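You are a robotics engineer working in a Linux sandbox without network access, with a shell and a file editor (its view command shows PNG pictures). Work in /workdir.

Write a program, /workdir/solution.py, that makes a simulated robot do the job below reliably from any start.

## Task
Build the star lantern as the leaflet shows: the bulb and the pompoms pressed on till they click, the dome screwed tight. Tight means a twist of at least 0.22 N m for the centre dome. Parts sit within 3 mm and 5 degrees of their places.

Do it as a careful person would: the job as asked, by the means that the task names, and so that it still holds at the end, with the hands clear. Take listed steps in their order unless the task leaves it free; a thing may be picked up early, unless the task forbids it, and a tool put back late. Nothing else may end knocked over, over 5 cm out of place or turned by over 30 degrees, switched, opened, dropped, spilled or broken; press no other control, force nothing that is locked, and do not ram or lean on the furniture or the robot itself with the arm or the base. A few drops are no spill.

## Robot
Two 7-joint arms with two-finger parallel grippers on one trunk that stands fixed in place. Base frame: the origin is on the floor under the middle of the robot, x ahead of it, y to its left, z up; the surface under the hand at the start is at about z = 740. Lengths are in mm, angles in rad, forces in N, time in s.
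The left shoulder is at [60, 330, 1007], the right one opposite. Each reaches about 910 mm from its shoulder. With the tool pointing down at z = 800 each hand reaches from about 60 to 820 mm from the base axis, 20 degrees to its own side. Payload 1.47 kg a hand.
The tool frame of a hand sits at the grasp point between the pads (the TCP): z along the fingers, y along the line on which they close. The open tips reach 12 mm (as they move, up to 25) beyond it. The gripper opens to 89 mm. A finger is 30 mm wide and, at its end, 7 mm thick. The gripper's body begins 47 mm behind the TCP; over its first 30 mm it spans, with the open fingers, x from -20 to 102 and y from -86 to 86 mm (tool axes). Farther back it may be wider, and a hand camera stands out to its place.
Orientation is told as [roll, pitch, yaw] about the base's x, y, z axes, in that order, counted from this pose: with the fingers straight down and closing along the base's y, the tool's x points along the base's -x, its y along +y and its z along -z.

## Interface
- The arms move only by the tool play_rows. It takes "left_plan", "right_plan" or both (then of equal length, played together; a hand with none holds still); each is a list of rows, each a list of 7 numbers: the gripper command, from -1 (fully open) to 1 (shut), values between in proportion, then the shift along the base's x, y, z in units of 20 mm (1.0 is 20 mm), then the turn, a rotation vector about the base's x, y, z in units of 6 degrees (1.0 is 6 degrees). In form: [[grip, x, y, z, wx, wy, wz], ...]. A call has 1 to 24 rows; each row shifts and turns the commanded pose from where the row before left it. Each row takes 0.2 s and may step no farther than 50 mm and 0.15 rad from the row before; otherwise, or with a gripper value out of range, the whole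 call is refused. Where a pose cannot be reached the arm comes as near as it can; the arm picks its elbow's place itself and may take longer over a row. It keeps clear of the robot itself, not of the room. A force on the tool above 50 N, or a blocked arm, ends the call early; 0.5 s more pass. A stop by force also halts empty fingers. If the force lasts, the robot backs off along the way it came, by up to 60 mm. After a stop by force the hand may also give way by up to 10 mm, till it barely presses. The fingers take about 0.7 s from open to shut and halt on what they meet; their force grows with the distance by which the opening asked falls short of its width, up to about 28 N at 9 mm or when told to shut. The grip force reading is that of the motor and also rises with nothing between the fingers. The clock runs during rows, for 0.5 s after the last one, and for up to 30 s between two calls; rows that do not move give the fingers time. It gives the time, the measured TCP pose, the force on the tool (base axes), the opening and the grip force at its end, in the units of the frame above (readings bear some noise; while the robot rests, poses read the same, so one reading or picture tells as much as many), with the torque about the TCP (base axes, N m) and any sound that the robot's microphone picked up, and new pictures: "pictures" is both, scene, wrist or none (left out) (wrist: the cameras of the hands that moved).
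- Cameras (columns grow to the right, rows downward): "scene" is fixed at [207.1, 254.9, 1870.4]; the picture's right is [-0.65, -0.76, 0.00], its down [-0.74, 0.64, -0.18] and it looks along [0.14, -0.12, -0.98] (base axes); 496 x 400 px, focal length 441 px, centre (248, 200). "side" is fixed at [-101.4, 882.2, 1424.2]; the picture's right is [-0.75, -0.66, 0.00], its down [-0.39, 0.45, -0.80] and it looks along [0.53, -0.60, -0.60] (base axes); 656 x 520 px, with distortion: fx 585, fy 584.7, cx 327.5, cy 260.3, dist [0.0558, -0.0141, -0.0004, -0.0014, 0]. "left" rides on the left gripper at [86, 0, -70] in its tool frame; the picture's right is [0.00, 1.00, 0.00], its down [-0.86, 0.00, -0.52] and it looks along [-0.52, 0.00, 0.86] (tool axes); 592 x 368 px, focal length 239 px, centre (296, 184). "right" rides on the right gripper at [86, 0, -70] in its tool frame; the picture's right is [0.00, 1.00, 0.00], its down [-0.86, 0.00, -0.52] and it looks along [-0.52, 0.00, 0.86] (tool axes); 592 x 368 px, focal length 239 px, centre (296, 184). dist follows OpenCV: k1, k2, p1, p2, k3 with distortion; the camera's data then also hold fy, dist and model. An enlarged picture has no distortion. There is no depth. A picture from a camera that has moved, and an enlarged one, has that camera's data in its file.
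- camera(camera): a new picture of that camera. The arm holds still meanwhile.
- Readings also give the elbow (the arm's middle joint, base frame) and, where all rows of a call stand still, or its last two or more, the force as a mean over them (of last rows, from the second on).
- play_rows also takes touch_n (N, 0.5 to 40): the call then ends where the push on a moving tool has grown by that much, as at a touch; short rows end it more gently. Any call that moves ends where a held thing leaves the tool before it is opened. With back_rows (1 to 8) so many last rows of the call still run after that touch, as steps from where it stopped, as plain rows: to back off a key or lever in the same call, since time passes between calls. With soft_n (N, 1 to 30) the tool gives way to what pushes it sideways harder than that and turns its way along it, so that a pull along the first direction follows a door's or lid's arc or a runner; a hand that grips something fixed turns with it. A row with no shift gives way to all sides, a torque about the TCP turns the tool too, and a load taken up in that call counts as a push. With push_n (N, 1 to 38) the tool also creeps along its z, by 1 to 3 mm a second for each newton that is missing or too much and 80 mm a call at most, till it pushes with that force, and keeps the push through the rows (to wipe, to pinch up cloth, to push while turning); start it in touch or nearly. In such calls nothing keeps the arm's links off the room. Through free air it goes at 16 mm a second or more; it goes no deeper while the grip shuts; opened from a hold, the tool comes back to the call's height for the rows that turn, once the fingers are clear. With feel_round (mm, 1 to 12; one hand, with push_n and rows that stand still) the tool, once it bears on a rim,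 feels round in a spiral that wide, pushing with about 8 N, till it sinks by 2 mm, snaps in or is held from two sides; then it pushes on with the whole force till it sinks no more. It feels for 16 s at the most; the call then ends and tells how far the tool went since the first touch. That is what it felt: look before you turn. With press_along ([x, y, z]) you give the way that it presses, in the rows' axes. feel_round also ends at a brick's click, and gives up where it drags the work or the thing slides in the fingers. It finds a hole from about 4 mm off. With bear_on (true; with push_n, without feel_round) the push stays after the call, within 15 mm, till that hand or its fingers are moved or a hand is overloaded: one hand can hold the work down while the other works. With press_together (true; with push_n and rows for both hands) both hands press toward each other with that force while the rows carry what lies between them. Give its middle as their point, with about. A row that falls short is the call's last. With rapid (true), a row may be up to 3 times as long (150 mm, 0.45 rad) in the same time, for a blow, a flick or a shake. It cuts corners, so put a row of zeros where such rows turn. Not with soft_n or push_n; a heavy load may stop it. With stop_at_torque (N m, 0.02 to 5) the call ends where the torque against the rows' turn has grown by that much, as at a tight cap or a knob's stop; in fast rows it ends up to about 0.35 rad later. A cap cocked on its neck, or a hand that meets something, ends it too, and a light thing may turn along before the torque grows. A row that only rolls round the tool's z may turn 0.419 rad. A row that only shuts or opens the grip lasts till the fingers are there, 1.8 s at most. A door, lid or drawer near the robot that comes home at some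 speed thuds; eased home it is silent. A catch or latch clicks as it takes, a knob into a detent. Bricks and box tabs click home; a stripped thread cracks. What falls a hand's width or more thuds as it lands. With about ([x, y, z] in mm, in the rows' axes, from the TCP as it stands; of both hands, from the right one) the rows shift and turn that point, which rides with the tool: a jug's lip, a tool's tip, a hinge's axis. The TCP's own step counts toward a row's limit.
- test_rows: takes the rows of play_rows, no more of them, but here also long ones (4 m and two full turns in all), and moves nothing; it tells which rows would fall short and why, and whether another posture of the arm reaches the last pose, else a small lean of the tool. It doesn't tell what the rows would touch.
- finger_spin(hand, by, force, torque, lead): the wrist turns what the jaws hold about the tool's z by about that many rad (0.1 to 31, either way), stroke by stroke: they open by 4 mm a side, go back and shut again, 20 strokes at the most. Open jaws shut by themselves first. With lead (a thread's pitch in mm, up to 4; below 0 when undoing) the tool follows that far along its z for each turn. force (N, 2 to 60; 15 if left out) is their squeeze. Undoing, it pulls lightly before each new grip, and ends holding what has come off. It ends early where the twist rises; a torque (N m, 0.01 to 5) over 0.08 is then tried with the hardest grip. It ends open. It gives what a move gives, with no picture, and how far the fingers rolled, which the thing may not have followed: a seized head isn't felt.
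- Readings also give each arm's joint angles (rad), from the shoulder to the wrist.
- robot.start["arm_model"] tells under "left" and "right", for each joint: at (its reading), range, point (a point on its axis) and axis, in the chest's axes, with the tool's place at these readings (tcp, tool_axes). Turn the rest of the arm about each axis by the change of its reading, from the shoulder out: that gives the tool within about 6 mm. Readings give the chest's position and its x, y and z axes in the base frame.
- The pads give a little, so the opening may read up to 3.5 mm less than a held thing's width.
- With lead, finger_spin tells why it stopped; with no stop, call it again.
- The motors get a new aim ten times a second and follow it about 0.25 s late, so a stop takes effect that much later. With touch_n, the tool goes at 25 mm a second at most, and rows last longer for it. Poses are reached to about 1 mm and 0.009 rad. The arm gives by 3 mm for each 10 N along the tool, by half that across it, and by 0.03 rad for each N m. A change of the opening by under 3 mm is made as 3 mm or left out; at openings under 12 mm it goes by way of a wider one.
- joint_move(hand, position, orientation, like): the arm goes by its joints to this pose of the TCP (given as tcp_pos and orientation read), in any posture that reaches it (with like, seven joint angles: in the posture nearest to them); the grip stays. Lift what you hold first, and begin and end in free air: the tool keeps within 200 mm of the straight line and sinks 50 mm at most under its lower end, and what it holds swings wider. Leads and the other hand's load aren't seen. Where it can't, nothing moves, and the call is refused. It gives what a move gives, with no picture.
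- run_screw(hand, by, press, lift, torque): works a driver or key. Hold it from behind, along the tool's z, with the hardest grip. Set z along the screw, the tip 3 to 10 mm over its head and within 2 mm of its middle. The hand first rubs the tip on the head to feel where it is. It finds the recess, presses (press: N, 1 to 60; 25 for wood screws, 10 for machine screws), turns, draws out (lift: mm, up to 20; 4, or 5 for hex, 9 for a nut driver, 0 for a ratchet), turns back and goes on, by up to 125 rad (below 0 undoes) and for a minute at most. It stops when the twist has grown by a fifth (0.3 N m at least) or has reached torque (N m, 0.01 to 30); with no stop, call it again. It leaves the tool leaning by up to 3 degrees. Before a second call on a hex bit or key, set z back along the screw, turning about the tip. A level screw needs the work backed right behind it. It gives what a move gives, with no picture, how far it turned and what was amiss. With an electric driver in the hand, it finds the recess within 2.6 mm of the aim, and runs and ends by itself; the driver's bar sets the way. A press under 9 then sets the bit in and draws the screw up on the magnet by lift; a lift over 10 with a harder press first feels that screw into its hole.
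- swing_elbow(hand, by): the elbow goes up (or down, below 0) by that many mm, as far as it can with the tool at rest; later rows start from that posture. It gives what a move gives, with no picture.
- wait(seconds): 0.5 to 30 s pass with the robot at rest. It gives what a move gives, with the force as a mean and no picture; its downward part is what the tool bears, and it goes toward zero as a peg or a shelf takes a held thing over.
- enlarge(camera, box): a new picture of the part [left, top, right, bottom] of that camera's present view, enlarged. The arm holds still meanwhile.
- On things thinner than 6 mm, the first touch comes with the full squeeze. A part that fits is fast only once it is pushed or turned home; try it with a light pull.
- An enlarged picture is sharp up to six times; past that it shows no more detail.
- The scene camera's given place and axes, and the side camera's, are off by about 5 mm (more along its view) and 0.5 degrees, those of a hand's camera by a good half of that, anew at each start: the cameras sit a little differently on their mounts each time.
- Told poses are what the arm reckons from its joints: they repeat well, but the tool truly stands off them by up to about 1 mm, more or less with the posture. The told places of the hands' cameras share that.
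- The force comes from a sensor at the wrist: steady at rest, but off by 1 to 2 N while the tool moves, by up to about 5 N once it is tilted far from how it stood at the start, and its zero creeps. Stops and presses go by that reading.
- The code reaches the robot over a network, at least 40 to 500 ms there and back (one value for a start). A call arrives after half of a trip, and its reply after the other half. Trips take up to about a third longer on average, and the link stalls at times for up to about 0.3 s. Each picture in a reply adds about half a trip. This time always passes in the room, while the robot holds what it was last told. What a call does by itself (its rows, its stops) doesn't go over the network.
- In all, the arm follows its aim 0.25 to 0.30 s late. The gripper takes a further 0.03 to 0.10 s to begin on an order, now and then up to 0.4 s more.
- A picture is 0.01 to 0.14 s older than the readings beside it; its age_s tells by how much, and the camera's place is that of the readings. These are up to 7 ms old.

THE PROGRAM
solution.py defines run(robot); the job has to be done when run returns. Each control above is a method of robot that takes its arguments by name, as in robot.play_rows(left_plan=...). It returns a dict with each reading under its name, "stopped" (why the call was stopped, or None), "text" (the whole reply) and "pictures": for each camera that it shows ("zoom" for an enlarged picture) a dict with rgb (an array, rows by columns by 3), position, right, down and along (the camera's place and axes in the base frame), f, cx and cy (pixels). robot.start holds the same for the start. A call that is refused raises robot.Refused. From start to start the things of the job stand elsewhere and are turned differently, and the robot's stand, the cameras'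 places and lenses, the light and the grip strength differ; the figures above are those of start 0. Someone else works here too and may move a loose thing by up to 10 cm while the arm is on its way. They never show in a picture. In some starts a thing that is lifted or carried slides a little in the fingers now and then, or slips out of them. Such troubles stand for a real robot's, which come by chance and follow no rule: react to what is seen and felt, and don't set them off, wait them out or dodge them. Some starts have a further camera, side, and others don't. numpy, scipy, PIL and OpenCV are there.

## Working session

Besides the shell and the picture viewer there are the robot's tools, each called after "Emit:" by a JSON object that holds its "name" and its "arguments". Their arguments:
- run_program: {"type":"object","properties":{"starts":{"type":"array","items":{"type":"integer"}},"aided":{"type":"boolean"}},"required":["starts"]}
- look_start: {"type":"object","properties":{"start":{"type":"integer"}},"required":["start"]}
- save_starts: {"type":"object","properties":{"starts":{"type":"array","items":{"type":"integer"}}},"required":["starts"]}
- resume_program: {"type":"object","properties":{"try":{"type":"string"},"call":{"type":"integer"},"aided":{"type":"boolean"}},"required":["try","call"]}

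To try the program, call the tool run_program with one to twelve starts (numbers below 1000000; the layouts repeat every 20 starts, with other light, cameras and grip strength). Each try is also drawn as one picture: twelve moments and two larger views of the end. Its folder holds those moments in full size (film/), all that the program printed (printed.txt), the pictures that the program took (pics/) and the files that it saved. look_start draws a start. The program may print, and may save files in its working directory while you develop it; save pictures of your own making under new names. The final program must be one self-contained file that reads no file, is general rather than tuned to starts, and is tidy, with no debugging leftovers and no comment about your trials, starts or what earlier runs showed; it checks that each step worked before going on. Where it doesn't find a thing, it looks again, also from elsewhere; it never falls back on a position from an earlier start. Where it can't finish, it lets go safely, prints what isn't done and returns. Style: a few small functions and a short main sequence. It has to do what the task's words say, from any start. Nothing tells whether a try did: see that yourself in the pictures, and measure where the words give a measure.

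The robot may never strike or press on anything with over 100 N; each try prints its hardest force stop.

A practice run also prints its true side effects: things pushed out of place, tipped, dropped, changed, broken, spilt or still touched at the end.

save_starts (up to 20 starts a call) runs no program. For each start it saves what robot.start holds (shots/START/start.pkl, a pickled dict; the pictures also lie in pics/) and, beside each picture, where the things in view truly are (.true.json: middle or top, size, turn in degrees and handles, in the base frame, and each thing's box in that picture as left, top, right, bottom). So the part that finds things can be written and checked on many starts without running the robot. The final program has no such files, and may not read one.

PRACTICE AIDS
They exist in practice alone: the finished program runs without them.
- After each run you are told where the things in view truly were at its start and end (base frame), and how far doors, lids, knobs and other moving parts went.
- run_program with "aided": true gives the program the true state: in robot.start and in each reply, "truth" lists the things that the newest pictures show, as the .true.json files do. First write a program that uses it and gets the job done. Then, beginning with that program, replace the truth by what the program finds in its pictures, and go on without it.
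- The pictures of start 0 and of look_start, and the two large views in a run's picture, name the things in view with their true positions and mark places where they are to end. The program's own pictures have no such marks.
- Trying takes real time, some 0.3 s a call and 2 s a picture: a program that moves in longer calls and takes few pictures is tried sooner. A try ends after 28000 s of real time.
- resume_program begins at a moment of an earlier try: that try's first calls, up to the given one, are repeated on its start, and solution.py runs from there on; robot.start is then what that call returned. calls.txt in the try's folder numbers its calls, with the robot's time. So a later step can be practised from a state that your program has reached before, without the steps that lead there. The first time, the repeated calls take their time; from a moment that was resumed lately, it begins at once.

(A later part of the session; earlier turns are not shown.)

```bash
cd /workdir; ls; cat build.sh; cat src/a_vision.py
```

```text
build.sh
dev
pics
runs
shots
solution.py
src
start0
tmp
#!/bin/bash
cd /workdir/src; cat a_vision.py b_job.py > ../dev/sol.py; cat ../dev/sol.py "$@" > ../solution.py; python3 -c "import sys; sys.path.insert(0,'..'); import solution"; wc -l ../dev/sol.py
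"""Build the star lantern, guided by the hand cameras and by touch.

Poses are 4 x 4 matrices in the base frame, lengths are in mm, angles in rad. Every thing is
known by a model of its edges, which is fitted to the pictures.
"""
from dataclasses import dataclass
from itertools import product

import cv2
import numpy as np
from numpy import pi, radians
from numpy.linalg import inv, norm
from scipy.spatial import ConvexHull
from scipy.spatial.transform import Rotation

TABLE, TRAY = 740, 744      # heights of the table top and of the trays' floors
TRAVEL = 875                # height of the TCP at which an empty hand clears the lantern
RED, GOLD, GREEN, BLUE = (-40, 18), (20, 65), (95, 180), (195, 245)     # ranges of hue, in degrees


# ---------------------------------------------------------------- geometry

def pose(x=0, y=0, z=0, rx=0, ry=0, rz=0):
    """The pose with this shift and this rotation vector."""
    T = np.eye(4)
    T[:3, :3], T[:3, 3] = Rotation.from_rotvec([rx, ry, rz]).as_matrix(), (x, y, z)
    return T


def at(T, points):
    return np.asarray(points, float) @ T[:3, :3].T + T[:3, 3]


def unit(v):
    return v / norm(v, axis=-1, keepdims=True).clip(1e-9)


def turn_of(T):
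    return Rotation.from_matrix(T[:3, :3]).as_rotvec()


def raised(T, z):
    """The same pose at height z."""
    return pose(z=z - T[2, 3]) @ T


class Shape:
    """Samples along a thing's edges, and the convex solids of which it is made.

    A sample is a point, a step along the edge and the normals of the two faces that meet there.
    These normals are zero at a sharp edge, which shows from all sides.
    """

    def __init__(self, edges=(), solids=()):
        self.edges, self.solids = np.reshape(edges, (-1, 4, 3)), list(solids)
        self.points = self.edges[:, 0]

    def __add__(self, other):
        return Shape(np.vstack([self.edges, other.edges]), self.solids + other.solids)

    def moved(self, T):
        edges, back = self.edges @ T[:3, :3].T, inv(T)
        edges[:, 0] += T[:3, 3]
        return Shape(edges, [(planes @ back, at(T, corners)) for planes, corners in self.solids])

    def hides(self, points, eye):
        rays, hidden = unit(eye - points), np.zeros(len(points), bool)
        for planes, corners in self.solids:
            towards = unit(eye - corners.mean(0))
            near = (rays @ towards > (unit(eye - corners) @ towards).min()) & ~hidden
            if near.any():
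                slope = rays[near] @ planes[:, :3].T + 1e-12
                cut = -(points[near] @ planes[:, :3].T + planes[:, 3] + 0.3) / slope
                hidden[near] = np.where(slope < 0, cut, 0).max(1) < np.where(slope > 0, cut, 1e9).min(1)
        return hidden

    def outline(self, eye, every=1):
        """The samples that show as edges from eye."""
        facing = np.einsum('nij,nj->ni', self.edges[:, 2:], eye - self.points)
        edges = self.edges[facing.prod(1) <= 0][::every]
        return edges[~self.hides(edges[:, 0], eye)]

    def gap(self, points):
        """About how far the nearest of the points is from the solids."""
        return min((points @ p[:, :3].T + p[:, 3]).max(1).min(initial=99) for p, _ in self.solids)


def solid(*corners):
    corners = np.vstack(corners)
    return Shape(solids=[(np.unique(ConvexHull(corners).equations.round(4), axis=0), corners)])


def wire(starts, ends, normals=0):
    """Straight edges, sampled every 2 mm or so."""
    starts, ends = np.reshape(starts, (-1, 3)), np.reshape(ends, (-1, 3))
    counts = np.ceil(norm(ends - starts, axis=1) / 2).astype(int).clip(1)
    edges = np.zeros((len(starts), 4, 3))
    edges[:, 0], edges[:, 1], edges[:, 2:] = starts, (ends - starts) / counts[:, None], normals
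    edges = np.repeat(edges, counts, axis=0)
    edges[:, 0] += edges[:, 1] * np.concatenate([np.arange(n) + 0.5 for n in counts])[:, None]
    return Shape(edges)


def loop(ring):
    return wire(ring, np.roll(ring, -1, 0))


def trim(starts, ends, radius):
    """Thin round beads, each of which shows as two edges."""
    along = unit(ends - starts)
    across = unit(np.cross(along, (0, 0, 1)))
    sides = circle(1, np.arange(12) * pi / 6) @ np.stack([across, np.cross(along, across)], 1)
    faces = np.stack([sides + np.roll(sides, shift, 1) for shift in (1, -1)], 2).reshape(-1, 2, 3)
    return wire(starts[:, None] + radius * sides, ends[:, None] + radius * sides, faces)


def ring(outline, z):
    return np.c_[outline, np.full(len(outline), z)]


def circle(radius, angles=np.arange(24) * pi / 12):
    return radius * np.c_[np.cos(angles), np.sin(angles)]


def loft(*rings, smooth=0.8):
    """The convex body through rings that lie one above the other. Its foot shows as no edge."""
    here = np.array(rings, float)
    after = np.roll(here, -1, 1)
    faces = unit(np.cross(after[1:] - here[:-1], here[1:] - after[:-1]))
    above = np.vstack([faces[1:], np.broadcast_to([0, 0, 1.0], faces[:1].shape)])
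    normals = np.stack([np.r_[faces, faces], np.r_[above, np.roll(faces, 1, 1)]], 2).reshape(-1, 2, 3)
    normals[normals.prod(1).sum(1) < smooth] = 0
    return wire(np.r_[here[1:], here[:-1]], np.r_[after[1:], here[1:]], normals) + solid(*rings)


def lathe(*profile, x=0, y=0):
    return loft(*[ring(circle(r) + (x, y), z) for r, z in profile])


def rim(radius, z, x=0, y=0):
    return loop(ring(circle(radius) + (x, y), z))


def wedge(base, apex, half_width):
    return np.array([[base, half_width], [base, -half_width], [apex, 0]])


# ---------------------------------------------------------------- the kit and the hand

DOWN = np.diag([-1.0, 1, -1, 1])    # the tool with its fingers down, closing along y
FIFTHS = [pose(rz=k * 2 * pi / 5) for k in range(5)]
ANY_TURN = [pose(rz=k * pi / 12) for k in range(24)]


def frame_shape():
    """The frame, with its hub at the origin and one arm along x."""
    centres = (132.1, 16.9), (117.2, 16.9), (117.2, -16.9), (132.1, -16.9)
    pad = np.vstack([circle(5, radians([0, 30, 60, 90]) + k * pi / 2) + c for k, c in enumerate(centres)])
    boss = wedge(43.7, 103.5, 24.2)
    arm = (loft(ring(pad, 0), ring(pad, 5), smooth=0.7)
           + wire([(41.5, 30.1, 5), (41.5, -30.1, 5)], [(112.5, 5, 5), (112.5, -5, 5)])
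           + loft(ring(boss, 5), ring(boss, 10.4), ring(wedge(45.2, 99.5, 22), 13.6), smooth=0.95)
           + lathe((4.1, 5), (4.1, 21.2), x=125.1) + lathe((2.85, 21.2), (2.85, 29.4), x=125.1)
           + lathe((2.8, 5), (2.8, 18.4), x=124.3, y=14.2) + lathe((2.8, 5), (2.8, 18.4), x=124.3, y=-14.2))
    hub = lathe((27.1, 5), (27.1, 32)) + lathe((18.2, 32), (18.2, 55.4)) + rim(5.1, 56)
    return sum((arm.moved(T) for T in FIFTHS), hub)


def point_shape():
    """A star point, with the middle of its base at the origin and its apex along x."""
    foot, top, peak = ring(wedge(0, 69.3, 28), 0), ring(wedge(0, 69.3, 28), 16.9), np.array([[3.7, 0, 26.7]] * 3)
    shape = solid(foot, top, peak) + loop(foot) + wire(foot, top)
    shape += trim(np.r_[top, top], np.r_[np.roll(top, 1, 0), peak], 0.6)
    for facet in np.array([top[0], top[2], peak[0]]), np.array([top[1], top[2], peak[0]]):
        inlay = (facet + facet.mean(0)) / 2 + (0, 0, 0.3)
        shape += trim(inlay, np.roll(inlay, 1, 0), 0.4)
    return shape


def arc_shape():
    """A ring arc, with the middle between its holes at the origin and its bulge along x."""
    angles = np.linspace(-0.5135, 0.5135, 9)
    sides = np.array([ring(circle(r, angles) - (109.1, 0), z) for r in (116.7, 133.7) for z in (0, 16.1)])
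    pieces = [solid(*sides[:, k:k + 2]) for k in range(8)]
    eyes = [lathe((8.5, 0), (8.5, 16.1), y=y) + rim(2.9, 16.1, y=y) for y in (61.5, -61.5)]
    return sum(pieces + eyes, wire(sides[:, :-1], sides[:, 1:]) + trim(sides[1, 1:-1], sides[3, 1:-1], 0.4))


def tip(width):
    """How far the fingertips reach beyond the TCP at this opening."""
    return np.sqrt(55 ** 2 - (width / 2 - 8.9) ** 2) - 30


def box(x, y, z):
    return np.array(list(product(x, y, z)), float)


def fingers(width):
    """Both fingers in the tool frame, with the edges that stand out in the hand's own camera."""
    edges = wire([(14.6, 2.6, -1.3), (16.3, 6.8, -5), (-11, -0.05, -2.1), (-14, -0.05, -6)],
                 [(14.6, 6.2, -1.3), (16.3, 6.8, -12), (11, -0.05, -2.1), (-14, -0.05, -34)])
    finger = (edges + solid(box((-16, 16), (0, 7), (-40, 0))) + solid(box((-12, 12), (7, 14), (-40, -9)))
              + solid(box((-16, 16), (0, 24), (-36,)), box((-18, 18), (-8, 50), (-66,))))
    finger = finger.moved(pose(y=width / 2, z=tip(width)))
    return finger + finger.moved(np.diag([1.0, -1, 1, 1]))


FRAME = frame_shape()
PALM = solid(box((-20, 102), (-45, 45), (-47, -77)), box((-45, 110), (-45, 45), (-150,)))


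@dataclass(eq=False)
class Kind:
    name: str
    shape: Shape
    hues: tuple             # range of a strong colour on it, in degrees; None for a pale thing
    seats: list             # its places on the frame
    grip: tuple             # x and z of the TCP on the part; the fingers close along its x
    width: float            # opening that the fingers read when they hold it
    opening: float          # opening with which they come down over it
    round: bool = True
    sink: float = 0         # how far above its seat it stands when it is first felt

    def __post_init__(self):
        self.middle = (self.shape.points.min(0) + self.shape.points.max(0)) / 2
        self.radius = norm((self.shape.points - self.middle)[:, :2], axis=1).max()
        self.turns = ANY_TURN if self.round else ANY_TURN[:1]
        self.holds = [inv(pose(self.grip[0], 0, self.grip[1], rz=side) @ DOWN) for side in (pi / 2, -pi / 2)]


@dataclass(eq=False)
class Part:
    kind: Kind
    pose: np.ndarray

    @property
    def middle(self):
        return at(self.pose, self.kind.middle)

    @property
    def shape(self):
        return self.kind.shape.moved(self.pose)


BULB = Kind('bulb', lathe((8.1, 9), (8.1, 25), (6.4, 28.8), (3.3, 31.8)) + lathe((4.7, 0), (4.7, 9))
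            + rim(8.1, 9) + rim(8.1, 19), None, [pose(z=47)], (0, 37), 16, 45, sink=1.5)
POINT = Kind('star point', point_shape(), RED, [T @ pose(x=41.2, z=5) for T in FIFTHS],
             (34.5, 27.5), 68.8, 84, round=False, sink=10.5)
HALO = Kind('halo disc', lathe((48.2, 0), (48.2, 4.6)) + lathe((24.4, 4.6), (24.4, 14.2)) + rim(48.2, 0)
            + rim(45.65, 4.6) + rim(36.9, 4.6) + rim(33.1, 4.6) + rim(24.4, 4.6) + rim(18.5, 14.2),
            GOLD, [pose(z=31.7)], (0, 29.3), 48.8, 72)
DOME = Kind('dome', lathe((23.8, 0), (23.8, 36.2), (20.2, 41.8), (11.9, 45.8), (0.1, 47)) + rim(23.8, 0),
            GOLD, [pose(z=45.8)], (0, 37), 47.7, 70, sink=5.5)
ARC = Kind('ring arc', arc_shape(), GREEN, [T @ pose(rz=pi / 5) @ pose(x=108.5, z=5) for T in FIFTHS],
           (15.8, 28.1), 17.9, 40, round=False)
POMPOM = Kind('pompom', lathe((12.7, 0), (12.7, 11.6), (12.6, 14), (11, 18), (8.6, 21.5), (4, 23.4), (0.1, 24))
              + rim(12.7, 0), GOLD, [T @ pose(x=125.1, z=21.2) for T in FIFTHS], (0, 27.7), 24.8, 45, sink=1.2)
STEPS = BULB, POINT, HALO, DOME, ARC, POMPOM


# ---------------------------------------------------------------- seeing

class View:
    """A picture, taken from the pose camera. screen is whatever is known to block the view."""

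    def __init__(self, picture, camera, screen):
        self.camera, self.screen, self.f = camera, screen, picture['f']
        self.centre = np.array([picture['cx'], picture['cy']]) - 0.5
        self.rgb = np.ascontiguousarray(picture['rgb'])
        self.size = np.array(self.rgb.shape[1::-1])
        self.colours = cv2.split(cv2.cvtColor(cv2.blur(self.rgb, (3, 3)) / np.float32(255), cv2.COLOR_RGB2HSV))
        self.image = cv2.GaussianBlur(np.sqrt(self.rgb + np.float32(8)), (0, 0), 0.8)
        dy, dx = np.gradient(self.image, axis=(0, 1))
        slopes = np.dstack([norm(c * dx + s * dy, axis=2) for c, s in circle(1, np.arange(8) * pi / 8)])
        slopes = (slopes - 1.5 * np.roll(slopes, 4, 2)).clip(0)
        self.edginess = np.float32(slopes / (slopes + 0.3))     # by direction of the edge

    def pixels(self, points):
        """Where points, given in the camera's frame, show."""
        return points[..., :2] / points[..., 2:].clip(1) * self.f + self.centre

    def inside(self, pixels):
        return ((pixels > 3) & (pixels < self.size - 4)).all(-1)

    def ground(self, pixels, z):
        """The points at height z that show at these pixels."""
        rays = np.c_[(pixels - self.centre) / self.f, np.ones(len(pixels))] @ self.camera[:3, :3].T
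        return self.camera[:3, 3] + rays * (z - self.camera[2, 3]) / rays[:, 2:]

    def outline(self, shape, T, every=1):
        """The visible samples of shape at pose T: points in the camera's frame, normals, lengths."""
        edges = shape.outline(at(inv(T), self.camera[:3, 3]), every)
        edges = edges[~self.screen.hides(at(T, edges[:, 0]), self.camera[:3, 3])]
        seen = inv(self.camera) @ T
        points = at(seen, edges[:, 0])
        steps = self.pixels(at(seen, edges[:, 0] + edges[:, 1])) - self.pixels(points)
        return points, unit(steps)[:, ::-1] * (1, -1), norm(steps, axis=1) * points[:, 2] / self.f

    def search(self, shape, T, span, step):
        """The pose within span (shifts and turns in T's axes) that lays most edges on the picture's."""
        radius = norm(shape.points, axis=1).mean()
        grids = [np.linspace(-s, s, 2 * int(np.ceil(s * lever / step)) + 1)
                 for s, lever in zip(span, [1, 1, 1, radius, radius, radius])]
        shifts = np.array(list(product(*grids[:3]))) @ T[:3, :3].T
        slack = 2 * int(step / 2 * self.f / at(inv(self.camera) @ T, shape.points.mean(0))[2]) + 1
        edginess = cv2.blur(cv2.dilate(self.edginess, np.ones((slack, slack))), (slack, slack))
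        edginess[[0, -1]] = edginess[:, [0, -1]] = 0.1
        best = 0, T
        for turn in product(*grids[3:]):
            turned = T @ pose(0, 0, 0, *turn)
            points, normals, lengths = self.outline(shape, turned, max(1, int(step)))
            pixels = self.pixels(np.float32(shifts @ self.camera[:3, :3])[:, None] + np.float32(points))
            u, v = (pixels + 0.5).astype(int).clip(0, self.size - 1).transpose(2, 0, 1)
            ways = np.rint(np.arctan2(normals[:, 1], normals[:, 0]) * 8 / pi).astype(int) % 8
            scores = edginess[v, u, ways] @ lengths / (lengths.sum() + 10)
            if scores.max() > best[0]:
                best = scores.max(), pose(*shifts[scores.argmax()]) @ turned
        return best[1]

    def nearest_edges(self, pixels, normals, reach):
        """The offset along each normal to an edge within reach (in pixels), and how clear that is."""
        offsets = np.arange(-np.ceil(2 * reach), np.ceil(2 * reach) + 1) / 2
        lines = pixels[:, None] + offsets[:, None] * normals[:, None]
        colours = sum(cv2.remap(self.image, np.float32(lines + side * normals[:, None, ::-1] * (1, -1)), None,
                                cv2.INTER_LINEAR, borderMode=cv2.BORDER_REPLICATE) for side in (-1.5, 0, 1.5))
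        slopes = norm(np.gradient(colours / 3, 0.5, axis=1), axis=2)
        before, here, after, offsets = slopes[:, :-2], slopes[:, 1:-1], slopes[:, 2:], offsets[1:-1]
        peaks = (here >= before) & (here > after) & (here > 0.12)
        best = np.arange(len(here)), (peaks * here / (here + 0.4) * np.exp(-(offsets / reach) ** 2)).argmax(1)
        exact = offsets + (after - before) / (2 * here - before - after).clip(1e-6) / 4
        return (exact * peaks)[best], (peaks * here ** 2 / (here ** 2 + 0.08))[best]

    def refine(self, shape, T, spread, reach=2.0):
        """Pull the edges onto the picture's. Gives the pose and the share of edges that agree."""
        move, firmness = np.zeros(6), np.diag(1 / np.maximum(spread, 1e-5) ** 2)
        for reach in np.geomspace(reach, 0.6, 4):
            now = T @ pose(*move)
            points, normals, lengths = self.outline(shape, now)
            shown = self.inside(self.pixels(points))
            points, normals, lengths = points[shown], normals[shown], lengths[shown]
            if lengths.sum() < 20:
                return T, 0
            pixel = np.median(points[:, 2]) / self.f
            reach = max(reach, 2.5 * pixel)
            offsets, clear = self.nearest_edges(self.pixels(points), normals, reach / pixel)
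            back = inv(now) @ self.camera
            pull = np.c_[normals, -(normals * points[:, :2]).sum(1) / points[:, 2]] @ back[:3, :3].T
            pull = np.c_[pull, np.cross(at(back, points), pull)]
            wanted, change = offsets * points[:, 2] / self.f, np.zeros(6)
            for _ in range(5):
                weights = lengths * clear / (1 + ((wanted - pull @ change) / reach * 2.5) ** 2)
                change = np.linalg.solve(pull.T * weights @ pull + firmness,
                                         pull.T * weights @ wanted - firmness @ move)
            move += change
        agree = clear * np.exp(-((wanted - pull @ change) / max(0.6, pixel)) ** 2)
        return T @ pose(*move), agree @ lengths / lengths.sum()

    def fit(self, shape, T, span, step=1.5):
        """Search, then refine the same shifts and turns."""
        return self.refine(shape, self.search(shape, T, span, step), span, max(step, 1))

    def cover(self, shape):
        """The pixels that the shape's solids cover."""
        mask = np.zeros(self.rgb.shape[:2], np.uint8)
        for _, corners in shape.solids:
            pixels = self.pixels(at(inv(self.camera), corners))
            cv2.fillConvexPoly(mask, cv2.convexHull(np.int32(pixels.round())), 1)
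        return cv2.dilate(mask, np.ones((5, 5))) > 0

    def coloured(self, hues, saturation):
        hue, strength, value = self.colours
        return ((hue - hues[0]) % 360 < hues[1] - hues[0]) & (strength > saturation) & (value > 0.12)

    def patches(self, kind):
        """Sets of pixels with the colour of this kind of part, the largest first."""
        _, strength, value = self.colours
        table = np.median(strength[self.coloured(GREEN, 0.1)]) if kind is ARC else 0.15
        mask = self.coloured(kind.hues, table + 0.17) if kind.hues else (strength < 0.2) & (value > 0.3)
        _, labels = cv2.connectedComponents(cv2.morphologyEx(np.uint8(mask), cv2.MORPH_CLOSE, np.ones((3, 3))))
        sizes = np.bincount(labels.ravel())[1:]
        return (labels == 1 + label for label in np.argsort(-sizes)[:(sizes > 25).sum()])

    def locate(self, kind, T, span, turn):
        """Fit a part that stands on a tray or on the table, near pose T."""
        centred = pose(*kind.middle[:2])
        shape, free = kind.shape.moved(inv(centred)), np.array([1, 1, 0, 0, 0, not kind.round])
        T = self.search(shape, T @ centred, free * (span, span, 0, 0, 0, turn), 3)
        around = cv2.dilate(np.uint8(self.cover(shape.moved(T))), np.ones((15, 15))) > self.cover(shape.moved(T))
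        if self.coloured(GREEN, 0.1)[around].sum() > 20 + self.coloured(BLUE, 0.1)[around].sum():
            T = raised(T, TABLE)
        T, agreement = self.fit(shape, T, free * (5, 5, 0, 0, 0, 0.1))
        return T @ inv(centred), agreement


def find_parts(view, lantern):
    """The loose parts in a view."""
    taken, fits = view.cover(lantern + view.screen), []
    for kind in STEPS:
        for patch in view.patches(kind):
            patch = view.ground(np.argwhere(patch & ~taken)[:, ::-1], TRAY + kind.middle[2])[:, :2]
            centre, radius = cv2.minEnclosingCircle(np.float32(patch)) if len(patch) > 25 else ((0, 0), 0)
            if 0.35 < radius / kind.radius < 1.8:
                start = pose(*centre - kind.middle[:2], TRAY)
                T, agreement = view.locate(kind, start, 8 + abs(radius - kind.radius), pi)
                fits.append((agreement, Part(kind, T)))
    parts = []
    for agreement, part in sorted(fits, key=lambda fit: -fit[0]):
        cover = view.cover(part.shape)
        if agreement > 0.5 and (cover & taken).sum() < 0.4 * cover.sum():
            parts.append(part)
            taken |= cover
    return parts
```

```bash
cd /workdir; cat src/b_job.py; cat src/z_debug.py
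```

```text
# ---------------------------------------------------------------- moving

CENTRE, FOCAL = np.array([296, 184]), 239       # of a hand camera, in pixels


class Setback(Exception):
    """A step that didn't work."""


class Arm:
    def __init__(self, robot, side):
        self.robot, self.side = robot, side
        self.shoulder = np.array([60, 330 if side == 'left' else -330, 1007])
        self.mount, self.opening, self.heard = None, 89, ''
        self.read(robot.start)

    def read(self, reply):
        self.tool = pose(*reply[self.side + '_tcp_pos'])
        self.tool[:3, :3] = Rotation.from_euler('xyz', reply[self.side + '_orientation']).as_matrix() @ DOWN[:3, :3]
        self.width, self.twist = reply[self.side + '_width'], reply[self.side + '_torque'][2]
        self.heard += reply['text'].partition('heard:')[2]

    def bearing(self, T):
        return np.arctan2(*(T[:2, 3] - self.shoulder[:2])[::-1])

    def wrist(self, T):
        """How far the wrist stands from its clockwise end at this pose, out of one turn."""
        return (np.arctan2(-T[0, 1], T[1, 1]) - self.bearing(T)) % (2 * pi)

    def swing(self, T):
        """The turn about the vertical that takes the tool to T without passing the wrist's end."""
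        return self.wrist(T) + self.bearing(T) - self.wrist(self.tool) - self.bearing(self.tool)

    def reaches(self, T):
        x, y, z = at(T, (0, 0, -247)) - self.shoulder
        return np.hypot(np.hypot(x, y) - 76, z) < 628 and abs(self.wrist(T) - pi) < radians(160)

    def play(self, steps, **options):
        """Play rows of shifts and turns. Tells why they were stopped, if they were."""
        rows = [[1 - self.opening / 44.5, *map(float, step)] for step in steps / np.repeat([20, radians(6)], 3)]
        for first in range(0, len(rows), 24):
            reply = self.robot.play_rows(**{self.side + '_plan': rows[first:first + 24]}, **options)
            self.read(reply)
            if reply['stopped']:
                return reply['stopped']
        return ''

    def go(self, T, step=45, turn_step=0.14, **options):
        """Move the tool straight to T. Tells why it was stopped, if it was."""
        shift, swing = (T - self.tool)[:3, 3], self.swing(T)
        lean = turn_of(T @ inv(self.tool) @ pose(rz=-swing))
        count = 1 + int(max(norm(shift) / step, (abs(swing) + norm(lean)) / turn_step))
        way = [pose(0, 0, 0, *lean * t) @ pose(rz=swing * t) for t in np.linspace(0, 1, count + 1)]
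        return self.play([[*shift / count, *turn_of(b @ inv(a))] for a, b in zip(way, way[1:])], **options)

    def travel(self, T, step=45):
        """Move through free air."""
        if self.go(T, step) or norm((T - self.tool)[:3, 3]) > 10:
            raise Setback(f'the {self.side} arm did not get through')

    def rise(self, z=TRAVEL):
        if self.tool[2, 3] < z - 1:
            self.go(raised(self.tool, z), 15)

    def grip(self, opening):
        if opening != self.opening:
            self.opening = opening
            self.play(np.zeros((1, 6)))

    def holds(self, kind):
        return abs(self.width - kind.width) < 4

    def picture(self, middle, half):
        """An enlarged picture around a pixel; half is its share of the whole view."""
        half = min(half, 1) * CENTRE
        middle = np.clip(middle, half, 2 * CENTRE - half)
        return self.robot.enlarge(camera=self.side, box=np.r_[middle - half, middle + half].tolist())['pictures']['zoom']

    def look(self, target, radius):
        """A view of what lies within radius of a point."""
        camera = self.tool @ self.mount
        x, y, z = at(inv(camera), target)
        picture = self.picture(CENTRE + np.array([x, y]) * FOCAL / z, radius * FOCAL / z / CENTRE[1])
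        return View(picture, camera, Shape(solids=fingers(self.width).moved(self.tool).solids))

    def calibrate(self):
        """Find where the camera sits on the hand, from a picture of the fingers."""
        self.grip(55)
        picture, told = self.picture(CENTRE + (0, 75), 0.42), np.eye(4)
        told[:3] = np.transpose([picture[key] for key in ('right', 'down', 'along', 'position')])
        told[:3, :3] = Rotation.from_matrix(told[:3, :3]).as_matrix()
        view, edges = View(picture, told, Shape()), Shape(fingers(self.width).edges)
        seen = view.search(edges, self.tool, (12, 9, 12, 0, 0, 0), 1)
        seen, agreement = view.refine(edges, seen, (3, 3, 3, 0.002, 0.002, 0.002), 1.5)
        if agreement < 0.7:
            raise Setback(f'the {self.side} camera does not show its fingers clearly')
        self.mount = inv(seen) @ told


# ---------------------------------------------------------------- building

class Job:
    def __init__(self, robot):
        self.arms = Arm(robot, 'left'), Arm(robot, 'right')
        self.frame = None       # pose of the frame
        self.fitted = []        # parts on it, with poses in its own frame
        self.loose = []         # parts that were seen lying about
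        self.spots = []         # where parts lay before they were taken
        self.surveys = 0

    def lantern(self):
        return sum((part.shape for part in self.fitted), FRAME)

    def free_seats(self, kind):
        return [seat for seat in kind.seats if not any(part.pose is seat for part in self.fitted)]

    def obstacles(self, but=None):
        return np.vstack([at(self.frame, self.lantern().points)] + [p.shape.points for p in self.loose if p is not but])

    def top_near(self, start, end, margin):
        """Height of the tallest thing within margin of the way from start to end."""
        points, way = self.obstacles(), (end - start)[:2]
        across = points[:, :2] - start[:2]
        across -= np.outer((across @ way / (way @ way + 1e-9)).clip(0, 1), way)
        return points[norm(across, axis=1) < margin, 2].max(initial=TRAY + 6)

    def make_room(self, arm):
        """Take the other arm out of the way."""
        other = self.arms[arm is self.arms[0]]
        side = np.sign(other.shoulder[1])
        if norm(other.tool[:2, 3] - (330, side * 520)) > 10:
            other.rise()
            other.travel(pose(330, side * 520, 1020, rz=side * pi / 2) @ DOWN)

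    def overview(self, x, y):
        """A view of the table around a place; each survey looks from another side."""
        arm = self.arms[int(y < 0)]
        self.make_room(arm)
        arm.rise()
        turns = np.sign(y) * (2.4 * self.surveys + np.arange(12) / 4)
        arm.travel(next(filter(arm.reaches, (pose(x, y, 1100, rz=turn) @ pose(x=-130) @ DOWN for turn in turns))))
        if arm.mount is None:
            arm.calibrate()
        arm.grip(89)
        return arm.look((x - 20, y, TABLE), 200)

    def survey(self):
        """Look for the frame and for the loose parts."""
        lantern = self.lantern()
        try:
            for y in 170, -130, 530:
                view = self.overview(490, y)
                if y == 170:
                    rough = view.search(lantern, pose(490, y, TABLE), (200, 200, 0, 0, 0, pi if self.fitted else pi / 5), 7)
                    frame, agreement = view.fit(lantern, rough, (8, 8, 0, 0, 0, 0.1), 2)
                    if agreement < 0.4:
                        raise Setback('the frame was not found')
                    self.frame = frame
                found = find_parts(view, lantern.moved(self.frame))
                self.loose = found + [old for old in self.loose if all(norm(old.middle - new.middle) > 20 for new in found)]
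        finally:
            self.surveys += 1

    def track_frame(self, view):
        frame, agreement = view.fit(self.lantern(), self.frame, (6, 6, 0, 0, 0, 0.04), 2)
        if agreement < 0.35:
            raise Setback('the frame is not where it was')
        self.frame = frame

    def tool_poses(self, arm, kind, place, hold):
        """The poses within the arm's reach that have a part, held so, at a place."""
        return [T for T in (place @ turn @ inv(hold) for turn in kind.turns) if arm.reaches(T)]

    def overhang(self, T):
        """How far the hand stands out behind the frame, where the leaflet is."""
        return max(0, at(T, PALM.solids[0][1])[:, 0].max() - self.frame[0, 3] - 150)

    def best_pose(self, arm, kind, place, hold, but=None):
        """Of those poses the one with most room around the hand and the least turning."""
        hand, points = fingers(kind.opening) + PALM, self.obstacles(but)
        points = points[norm(points - place[:3, 3], axis=1) < 170][::3]
        poses = self.tool_poses(arm, kind, place, hold)
        if not poses:
            raise Setback(f'the {kind.name} is out of reach')
        return min(poses, key=lambda T: abs(arm.swing(T)) + self.overhang(T) / 10
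                   - min(hand.gap(at(inv(T), points)), 6))

    def plan(self, kind):
        """Choose arm, part, hold and goal: a seat, or else a spot from which the other arm can go on."""
        parts = [part for part in self.loose if part.kind is kind]
        seats = [Part(kind, seat) for seat in self.free_seats(kind)]
        if not parts:
            raise Setback(f'no {kind.name} was found')
        options = []
        for arm, part, hold in product(self.arms, parts, kind.holds):
            if not self.tool_poses(arm, kind, part.pose, hold):
                continue
            other = self.arms[arm is self.arms[0]]
            remote = norm(part.middle - other.shoulder)
            for seat in seats:
                for T in self.tool_poses(arm, kind, self.frame @ seat.pose, hold):
                    options.append((self.overhang(T) - remote - norm(T[:3, 3] - other.shoulder), arm, part, hold, seat))
            for spot in self.spots:
                if spot.kind is kind and all(self.tool_poses(a, kind, spot.pose, hold) for a in self.arms):
                    options.append((1000 - remote + norm(spot.middle - other.shoulder) / 10, arm, part, hold, spot))
        if not options:
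            raise Setback(f'no {kind.name} can be brought to its place')
        return min(options, key=lambda option: option[0])[1:]

    def pick(self, arm, part, hold):
        kind = part.kind
        self.make_room(arm)
        arm.rise()
        grasp = self.best_pose(arm, kind, part.pose, hold, part)
        arm.opening = kind.opening
        arm.travel(raised(grasp, TRAVEL - 15))
        part.pose, agreement = arm.look(part.middle, kind.radius + 35).locate(kind, raised(part.pose, TRAY), 15, 0.2)
        if agreement < 0.45:
            self.loose.remove(part)
            raise Setback(f'the {kind.name} is not where it was')
        grasp = self.best_pose(arm, kind, part.pose, hold, part)
        arm.travel(raised(grasp, TRAVEL - 20))
        if arm.go(grasp, 5, touch_n=6):
            raise Setback(f'the fingers met something on their way to the {kind.name}')
        arm.grip(0)
        if not arm.holds(kind):
            raise Setback(f'the {kind.name} was missed')
        self.loose.remove(part)
        self.spots.append(part)

    def carry(self, arm, kind, hold, place):
        """Bring the held part to just above a place."""
        T = self.best_pose(arm, kind, place, hold)
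        start, end = at(arm.tool @ hold, kind.middle), at(place, kind.middle)
        hang = (T - place)[2, 3] + 10
        high = hang + self.top_near(start, end, max(kind.radius, 40) + 20)
        arm.rise(high)
        arm.travel(raised(T, high), 30)
        low = hang + self.top_near(end, end, kind.radius + 5)
        if low < high - 5 and arm.go(raised(T, low), 5, touch_n=6):
            raise Setback(f'the {kind.name} met something on its way down')
        if not arm.holds(kind):
            raise Setback(f'the {kind.name} slipped out')

    def see_hold(self, arm, kind, hold):
        """How the part sits in the fingers now, and whether that is about as it was taken."""
        view = arm.look(at(arm.tool @ hold, kind.middle), kind.radius + 20)
        pivot = pose(y=at(hold, (-109.1, 0, 0))[1] if kind is ARC else 0, z=15)
        shape, start = kind.shape.moved(inv(pivot) @ hold), arm.tool @ pivot
        seen = view.search(shape, start, (4, 0, 8, 0, 0.15, 0.3) if kind is ARC else (20, 0, 10, 0, 0.3, 0), 2.5)
        seen, agreement = view.fit(shape, seen, (3, 0.3, 3, 0, 0.05, 0 if kind.round else 0.03), 1)
        x, _, z = (inv(start) @ seen)[:3, 3]
        _, pitch, yaw = turn_of(inv(start) @ seen)
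        level = abs(z) < 3 and abs(pitch) < 0.08
        if level:
            seen, agreement = view.refine(shape, start @ pose(x=x + z, rz=yaw), (3, 0.3, 0.2, 0, 0, 0 if kind.round else 0.03))
        return pivot @ inv(start) @ seen @ inv(pivot) @ hold, level and abs(x) < 7 and abs(yaw) < 0.07

    def lower(self, arm, kind, hold, place, stop_above):
        """Lower the held part toward a place till it touches. Gives its height over that place."""
        T = min(self.tool_poses(arm, kind, place, hold) or [arm.tool], key=lambda T: abs(arm.swing(T)))
        arm.go(raised(T, arm.tool[2, 3] - 2))
        arm.go(pose(z=stop_above) @ T, 2, touch_n=4)
        return (arm.tool - T)[2, 3]

    def set_down(self, arm, hold, spot):
        self.carry(arm, spot.kind, hold, spot.pose)
        self.lower(arm, spot.kind, hold, spot.pose, -8)
        arm.grip(spot.kind.opening)
        self.spots.remove(spot)
        self.loose.append(spot)

    def seat(self, arm, part, hold, seat):
        """Bring the held part onto its seat. If that fails, put it back for a new grip."""
        kind, seen = part.kind, hold
        for _ in range(3):
            self.carry(arm, kind, seen, self.frame @ seat)
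            seen, sound = self.see_hold(arm, kind, hold)
            if not sound and kind is not BULB:
                break
            view = arm.look(at(self.frame @ seat, kind.middle), 90)
            view.screen += kind.shape.moved(arm.tool @ seen)
            self.track_frame(view)
            arm.heard = ''
            if self.lower(arm, kind, seen, self.frame @ seat, 9.5 if kind is POINT else -3) < kind.sink + 2.5:
                return
        self.set_down(arm, seen, part)
        raise Setback(f'the {kind.name} needs a new grip')

    def check(self, arm, part):
        """Look whether a part that was let go sits in its place."""
        view = arm.look(at(self.frame, part.middle), 90)
        self.fitted.append(part)
        self.track_frame(view)
        self.fitted.remove(part)
        view.screen += self.lantern().moved(self.frame)
        place = self.frame @ part.pose
        seen, agreement = view.refine(part.kind.shape, place, (3, 3, 3, 0.05, 0.05, 0 if part.kind.round else 0.05))
        self.fitted.append(part)

    def move_one(self, kind):
        arm, part, hold, goal = self.plan(kind)
        self.pick(arm, part, hold)
        if goal in self.spots:
            return self.set_down(arm, hold, goal)
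        self.seat(arm, part, hold, goal.pose)
        if kind in (BULB, POMPOM):
            press_home(arm, kind)
        if kind is DOME:
            screw_tight(arm)
        arm.grip(kind.width + 7 if kind is POINT else kind.opening)
        arm.rise(max(arm.tool[2, 3] + 50, TRAVEL - 20))
        self.check(arm, goal)


def press_home(arm, kind):
    """Press the held part on till it clicks; with the fingertips if the grip alone won't do."""
    start = arm.tool
    for force in 12, 20:
        if 'snap' not in arm.heard:
            arm.go(pose(z=-10) @ arm.tool, 0.8, touch_n=force)
    if 'snap' not in arm.heard:
        top = raised(start, start[2, 3] - kind.grip[1] + 2 * kind.middle[2] + tip(0))
        arm.grip(kind.opening)
        arm.go(pose(z=8) @ top, 10)
        arm.grip(0)
        for force in 25, 33, 40:
            if 'snap' not in arm.heard:
                arm.go(pose(z=-18) @ top, 1.2, touch_n=force)
        arm.go(pose(z=8) @ top, 10)
    if 'snap' not in arm.heard:
        raise Setback(f'the {kind.name} did not click')


def screw_tight(arm):
    """Screw the held dome down in strokes, then tighten it, pressing the frame onto the table."""
    def twist(angle, step, **options):
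        return arm.play(np.tile([0, 0, 0, 0, 0, -step], (int(angle / step), 1)), **options)

    for _ in range(8):
        if arm.wrist(arm.tool) < radians(100):
            grasp = arm.tool
            arm.grip(DOME.width + 10)
            arm.go(grasp @ pose(rz=arm.wrist(grasp) - radians(330)))
            arm.grip(0)
        if twist(arm.wrist(arm.tool) - radians(70), 0.14, push_n=6, stop_at_torque=0.07):
            break
    for push in 15, 22, 30:
        arm.play(np.zeros((6, 6)), push_n=push)
        if 'torque' in twist(0.2, 0.009, push_n=push, stop_at_torque=0.32):
            return
    raise Setback('the dome did not come tight')


def run(robot):
    job = Job(robot)
    for kind in STEPS:
        setbacks, lost = 0, job.frame is None
        while job.free_seats(kind) and setbacks < 4:
            try:
                if lost:
                    job.survey()
                lost = False
                job.move_one(kind)
            except Setback as setback:
                print(setback)
                setbacks, lost = setbacks + 1, True
                for arm in job.arms:
                    arm.grip(min(89, arm.width + 8))
                    arm.rise()
    for arm in job.arms:
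        job.make_room(arm)


# ================= development logging (not part of the final file)
import pickle as _pk, time as _tm, traceback as _tb, sys as _sys
np.set_printoptions(precision=2, suppress=True, linewidth=200)
_L = []; _REC = []; _S = dict(n=0, pic=0, truth=None, job=None)
def _v6(T): return np.r_[T[:3, 3], np.degrees(turn_of(T))]
def _log(*a):
    with open('log.txt', 'a') as f: f.write(f"[{_S['n']}] " + ' '.join(str(x) for x in a) + '\n')
class _Robot:
    def __init__(s, r): s._r = r; s.start = r.start; s.Refused = r.Refused; _S['truth'] = r.start.get('truth')
    def __getattr__(s, name):
        def call(**kw):
            o = getattr(s._r, name)(**kw); _S['n'] += 1
            if 'time_s' in o: _S['o'] = o
            if o.get('truth'): _S['truth'] = o['truth']
            if 'heard' in o['text']: _log('   HEARD', o['text'].partition('heard:')[2].split('\n')[0])
            return o
        return call
def _wrap(cls, name, after=None, before=None):
    f = getattr(cls, name) if not isinstance(cls, dict) else cls[name]
    def g(*a, **k):
        if before: before(*a, **k)
        r = f(*a, **k)
        if after: after(r, *a, **k)
        return r
    if isinstance(cls, dict): cls[name] = g
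    else: setattr(cls, name, g)
def _go(r, arm, T, *a, **k):
    o = _S['o']; s = arm.side
    _log('   go', s[0], k or '', 'at', arm.tool[:3, 3], 'wr', round(np.degrees(arm.wrist(arm.tool))), 'err', _v6(pose(*-T[:3, 3]) @ arm.tool @ inv(pose(*-T[:3, 3]) @ T)), 'F', o[s + '_force'], 'Tz', o[s + '_torque'][2], 'w', arm.width,
         'q', np.round(o[s + '_joint angles'], 1), str(o['stopped'] or '')[:130])
_wrap(Arm, 'go', _go)
_wrap(Arm, 'play', lambda r, arm, steps, **k: 'push_n' in k and _log('   play', k, len(steps), arm.tool[:3, 3], round(np.degrees(arm.wrist(arm.tool)), 1), _S['o'][arm.side + '_force'], _S['o'][arm.side + '_torque'], r))
def _pic(r, arm, *box):
    j = _S['job']
    _REC.append(dict(n=_S['n'], side=arm.side, tool=arm.tool, width=arm.width, mount=arm.mount, box=box, truth=_S['truth'], by=_sys._getframe(3).f_code.co_name, pic={k: v for k, v in r.items() if k != 'rgb'},
                     frame=j.frame, fitted=[(p.kind.name, p.pose) for p in j.fitted], loose=[(p.kind.name, p.pose) for p in j.loose], cur=_S.get('cur'), fits=[]))
    cv2.imwrite(f"v{_S['n']:03d}.png", r['rgb'][:, :, ::-1]); _log('  picture', _REC[-1]['by'])
_wrap(Arm, 'picture', _pic)
def _name(sh): return {len(k.shape.edges): k.name for k in STEPS}.get(len(sh.edges), 'frame' if len(sh.edges) > 5000 else 'fingers')
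def _ref(r, view, shape, T, spread, *a):
    by = next(n for n in (_sys._getframe(i).f_code.co_name for i in range(2, 7)) if n not in ('fit', 'locate', 'g'))
    name = _name(shape); W = r[0]
    if name in _KN: W = r[0] @ _origin(_KN[name].shape, shape)
    _REC[-1]['fits'].append((by, name, W, r[1]))
    if by == 'see_hold': _log('  fit', by, name, _slide(W), 'q', round(r[1], 2), 'TRUE', _true(_KN[name], W))
    elif by != 'find_parts': _log('  fit', by, name, _v6(W) if by in ('pick', 'track_frame', 'survey') else _v6(inv(_REC[-1]['tool'] if by == 'calibrate' else T) @ r[0]), 'q', round(r[1], 2), *(('TRUE', _true(_KN[name], W)) if by == 'pick' else ()))
_KN = {k.name: k for k in STEPS}
def _origin(a, b):
    A, B = a.points, b.points; R = Rotation.align_vectors(B - B.mean(0), A - A.mean(0))[0].as_matrix(); T = np.eye(4); T[:3, :3] = R; T[:3, 3] = B.mean(0) - R @ A.mean(0); return T
def _slide(W): return _v6(inv(_REC[-1]['tool'] @ pose(z=15)) @ W @ inv(_S['cur'][2]) @ pose(z=15))
def _true(kind, W):
    c = [np.array(t['middle']) for t in _S['truth'] or [] if t['name'] == kind.name and 'middle' in t]; m = at(W, kind.middle)
    if not c: return None
    d = min(c, key=lambda p: norm(p - m)) - m
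    return d @ _REC[-1]['tool'][:3, :3]
_wrap(View, 'refine', _ref)
def _plan(r, job, kind):
    _S['cur'] = (kind.name, r[1].pose, r[2], r[3].pose, r[3] in job.spots); _log('PLAN', kind.name, r[0].side, r[1].middle, '->', 'SPOT' if r[3] in job.spots else 'seat', r[3].middle, 't', _S['o']['time_s'])
_wrap(Job, 'plan', _plan)
_wrap(Job, 'survey', lambda r, job: _log('SURVEY', [(p.kind.name[:5], *p.middle.round().astype(int).tolist()) for p in job.loose]))
_wrap(Job, '__init__', lambda r, job, robot: _S.update(job=job))
_wrap(Setback, '__init__', lambda r, e, *a: _log('SETBACK', *a))
_run = run
def run(robot):
    t = _tm.process_time()
    try: _run(_Robot(robot))
    except Exception: print(_tb.format_exc()[-900:]); _log(_tb.format_exc())
    _log('END cpu', round(_tm.process_time() - t), 'sim', _S['o']['time_s']); _pk.dump(dict(rec=_REC, truth=_S['truth']), open('rec.pkl', 'wb'))
```

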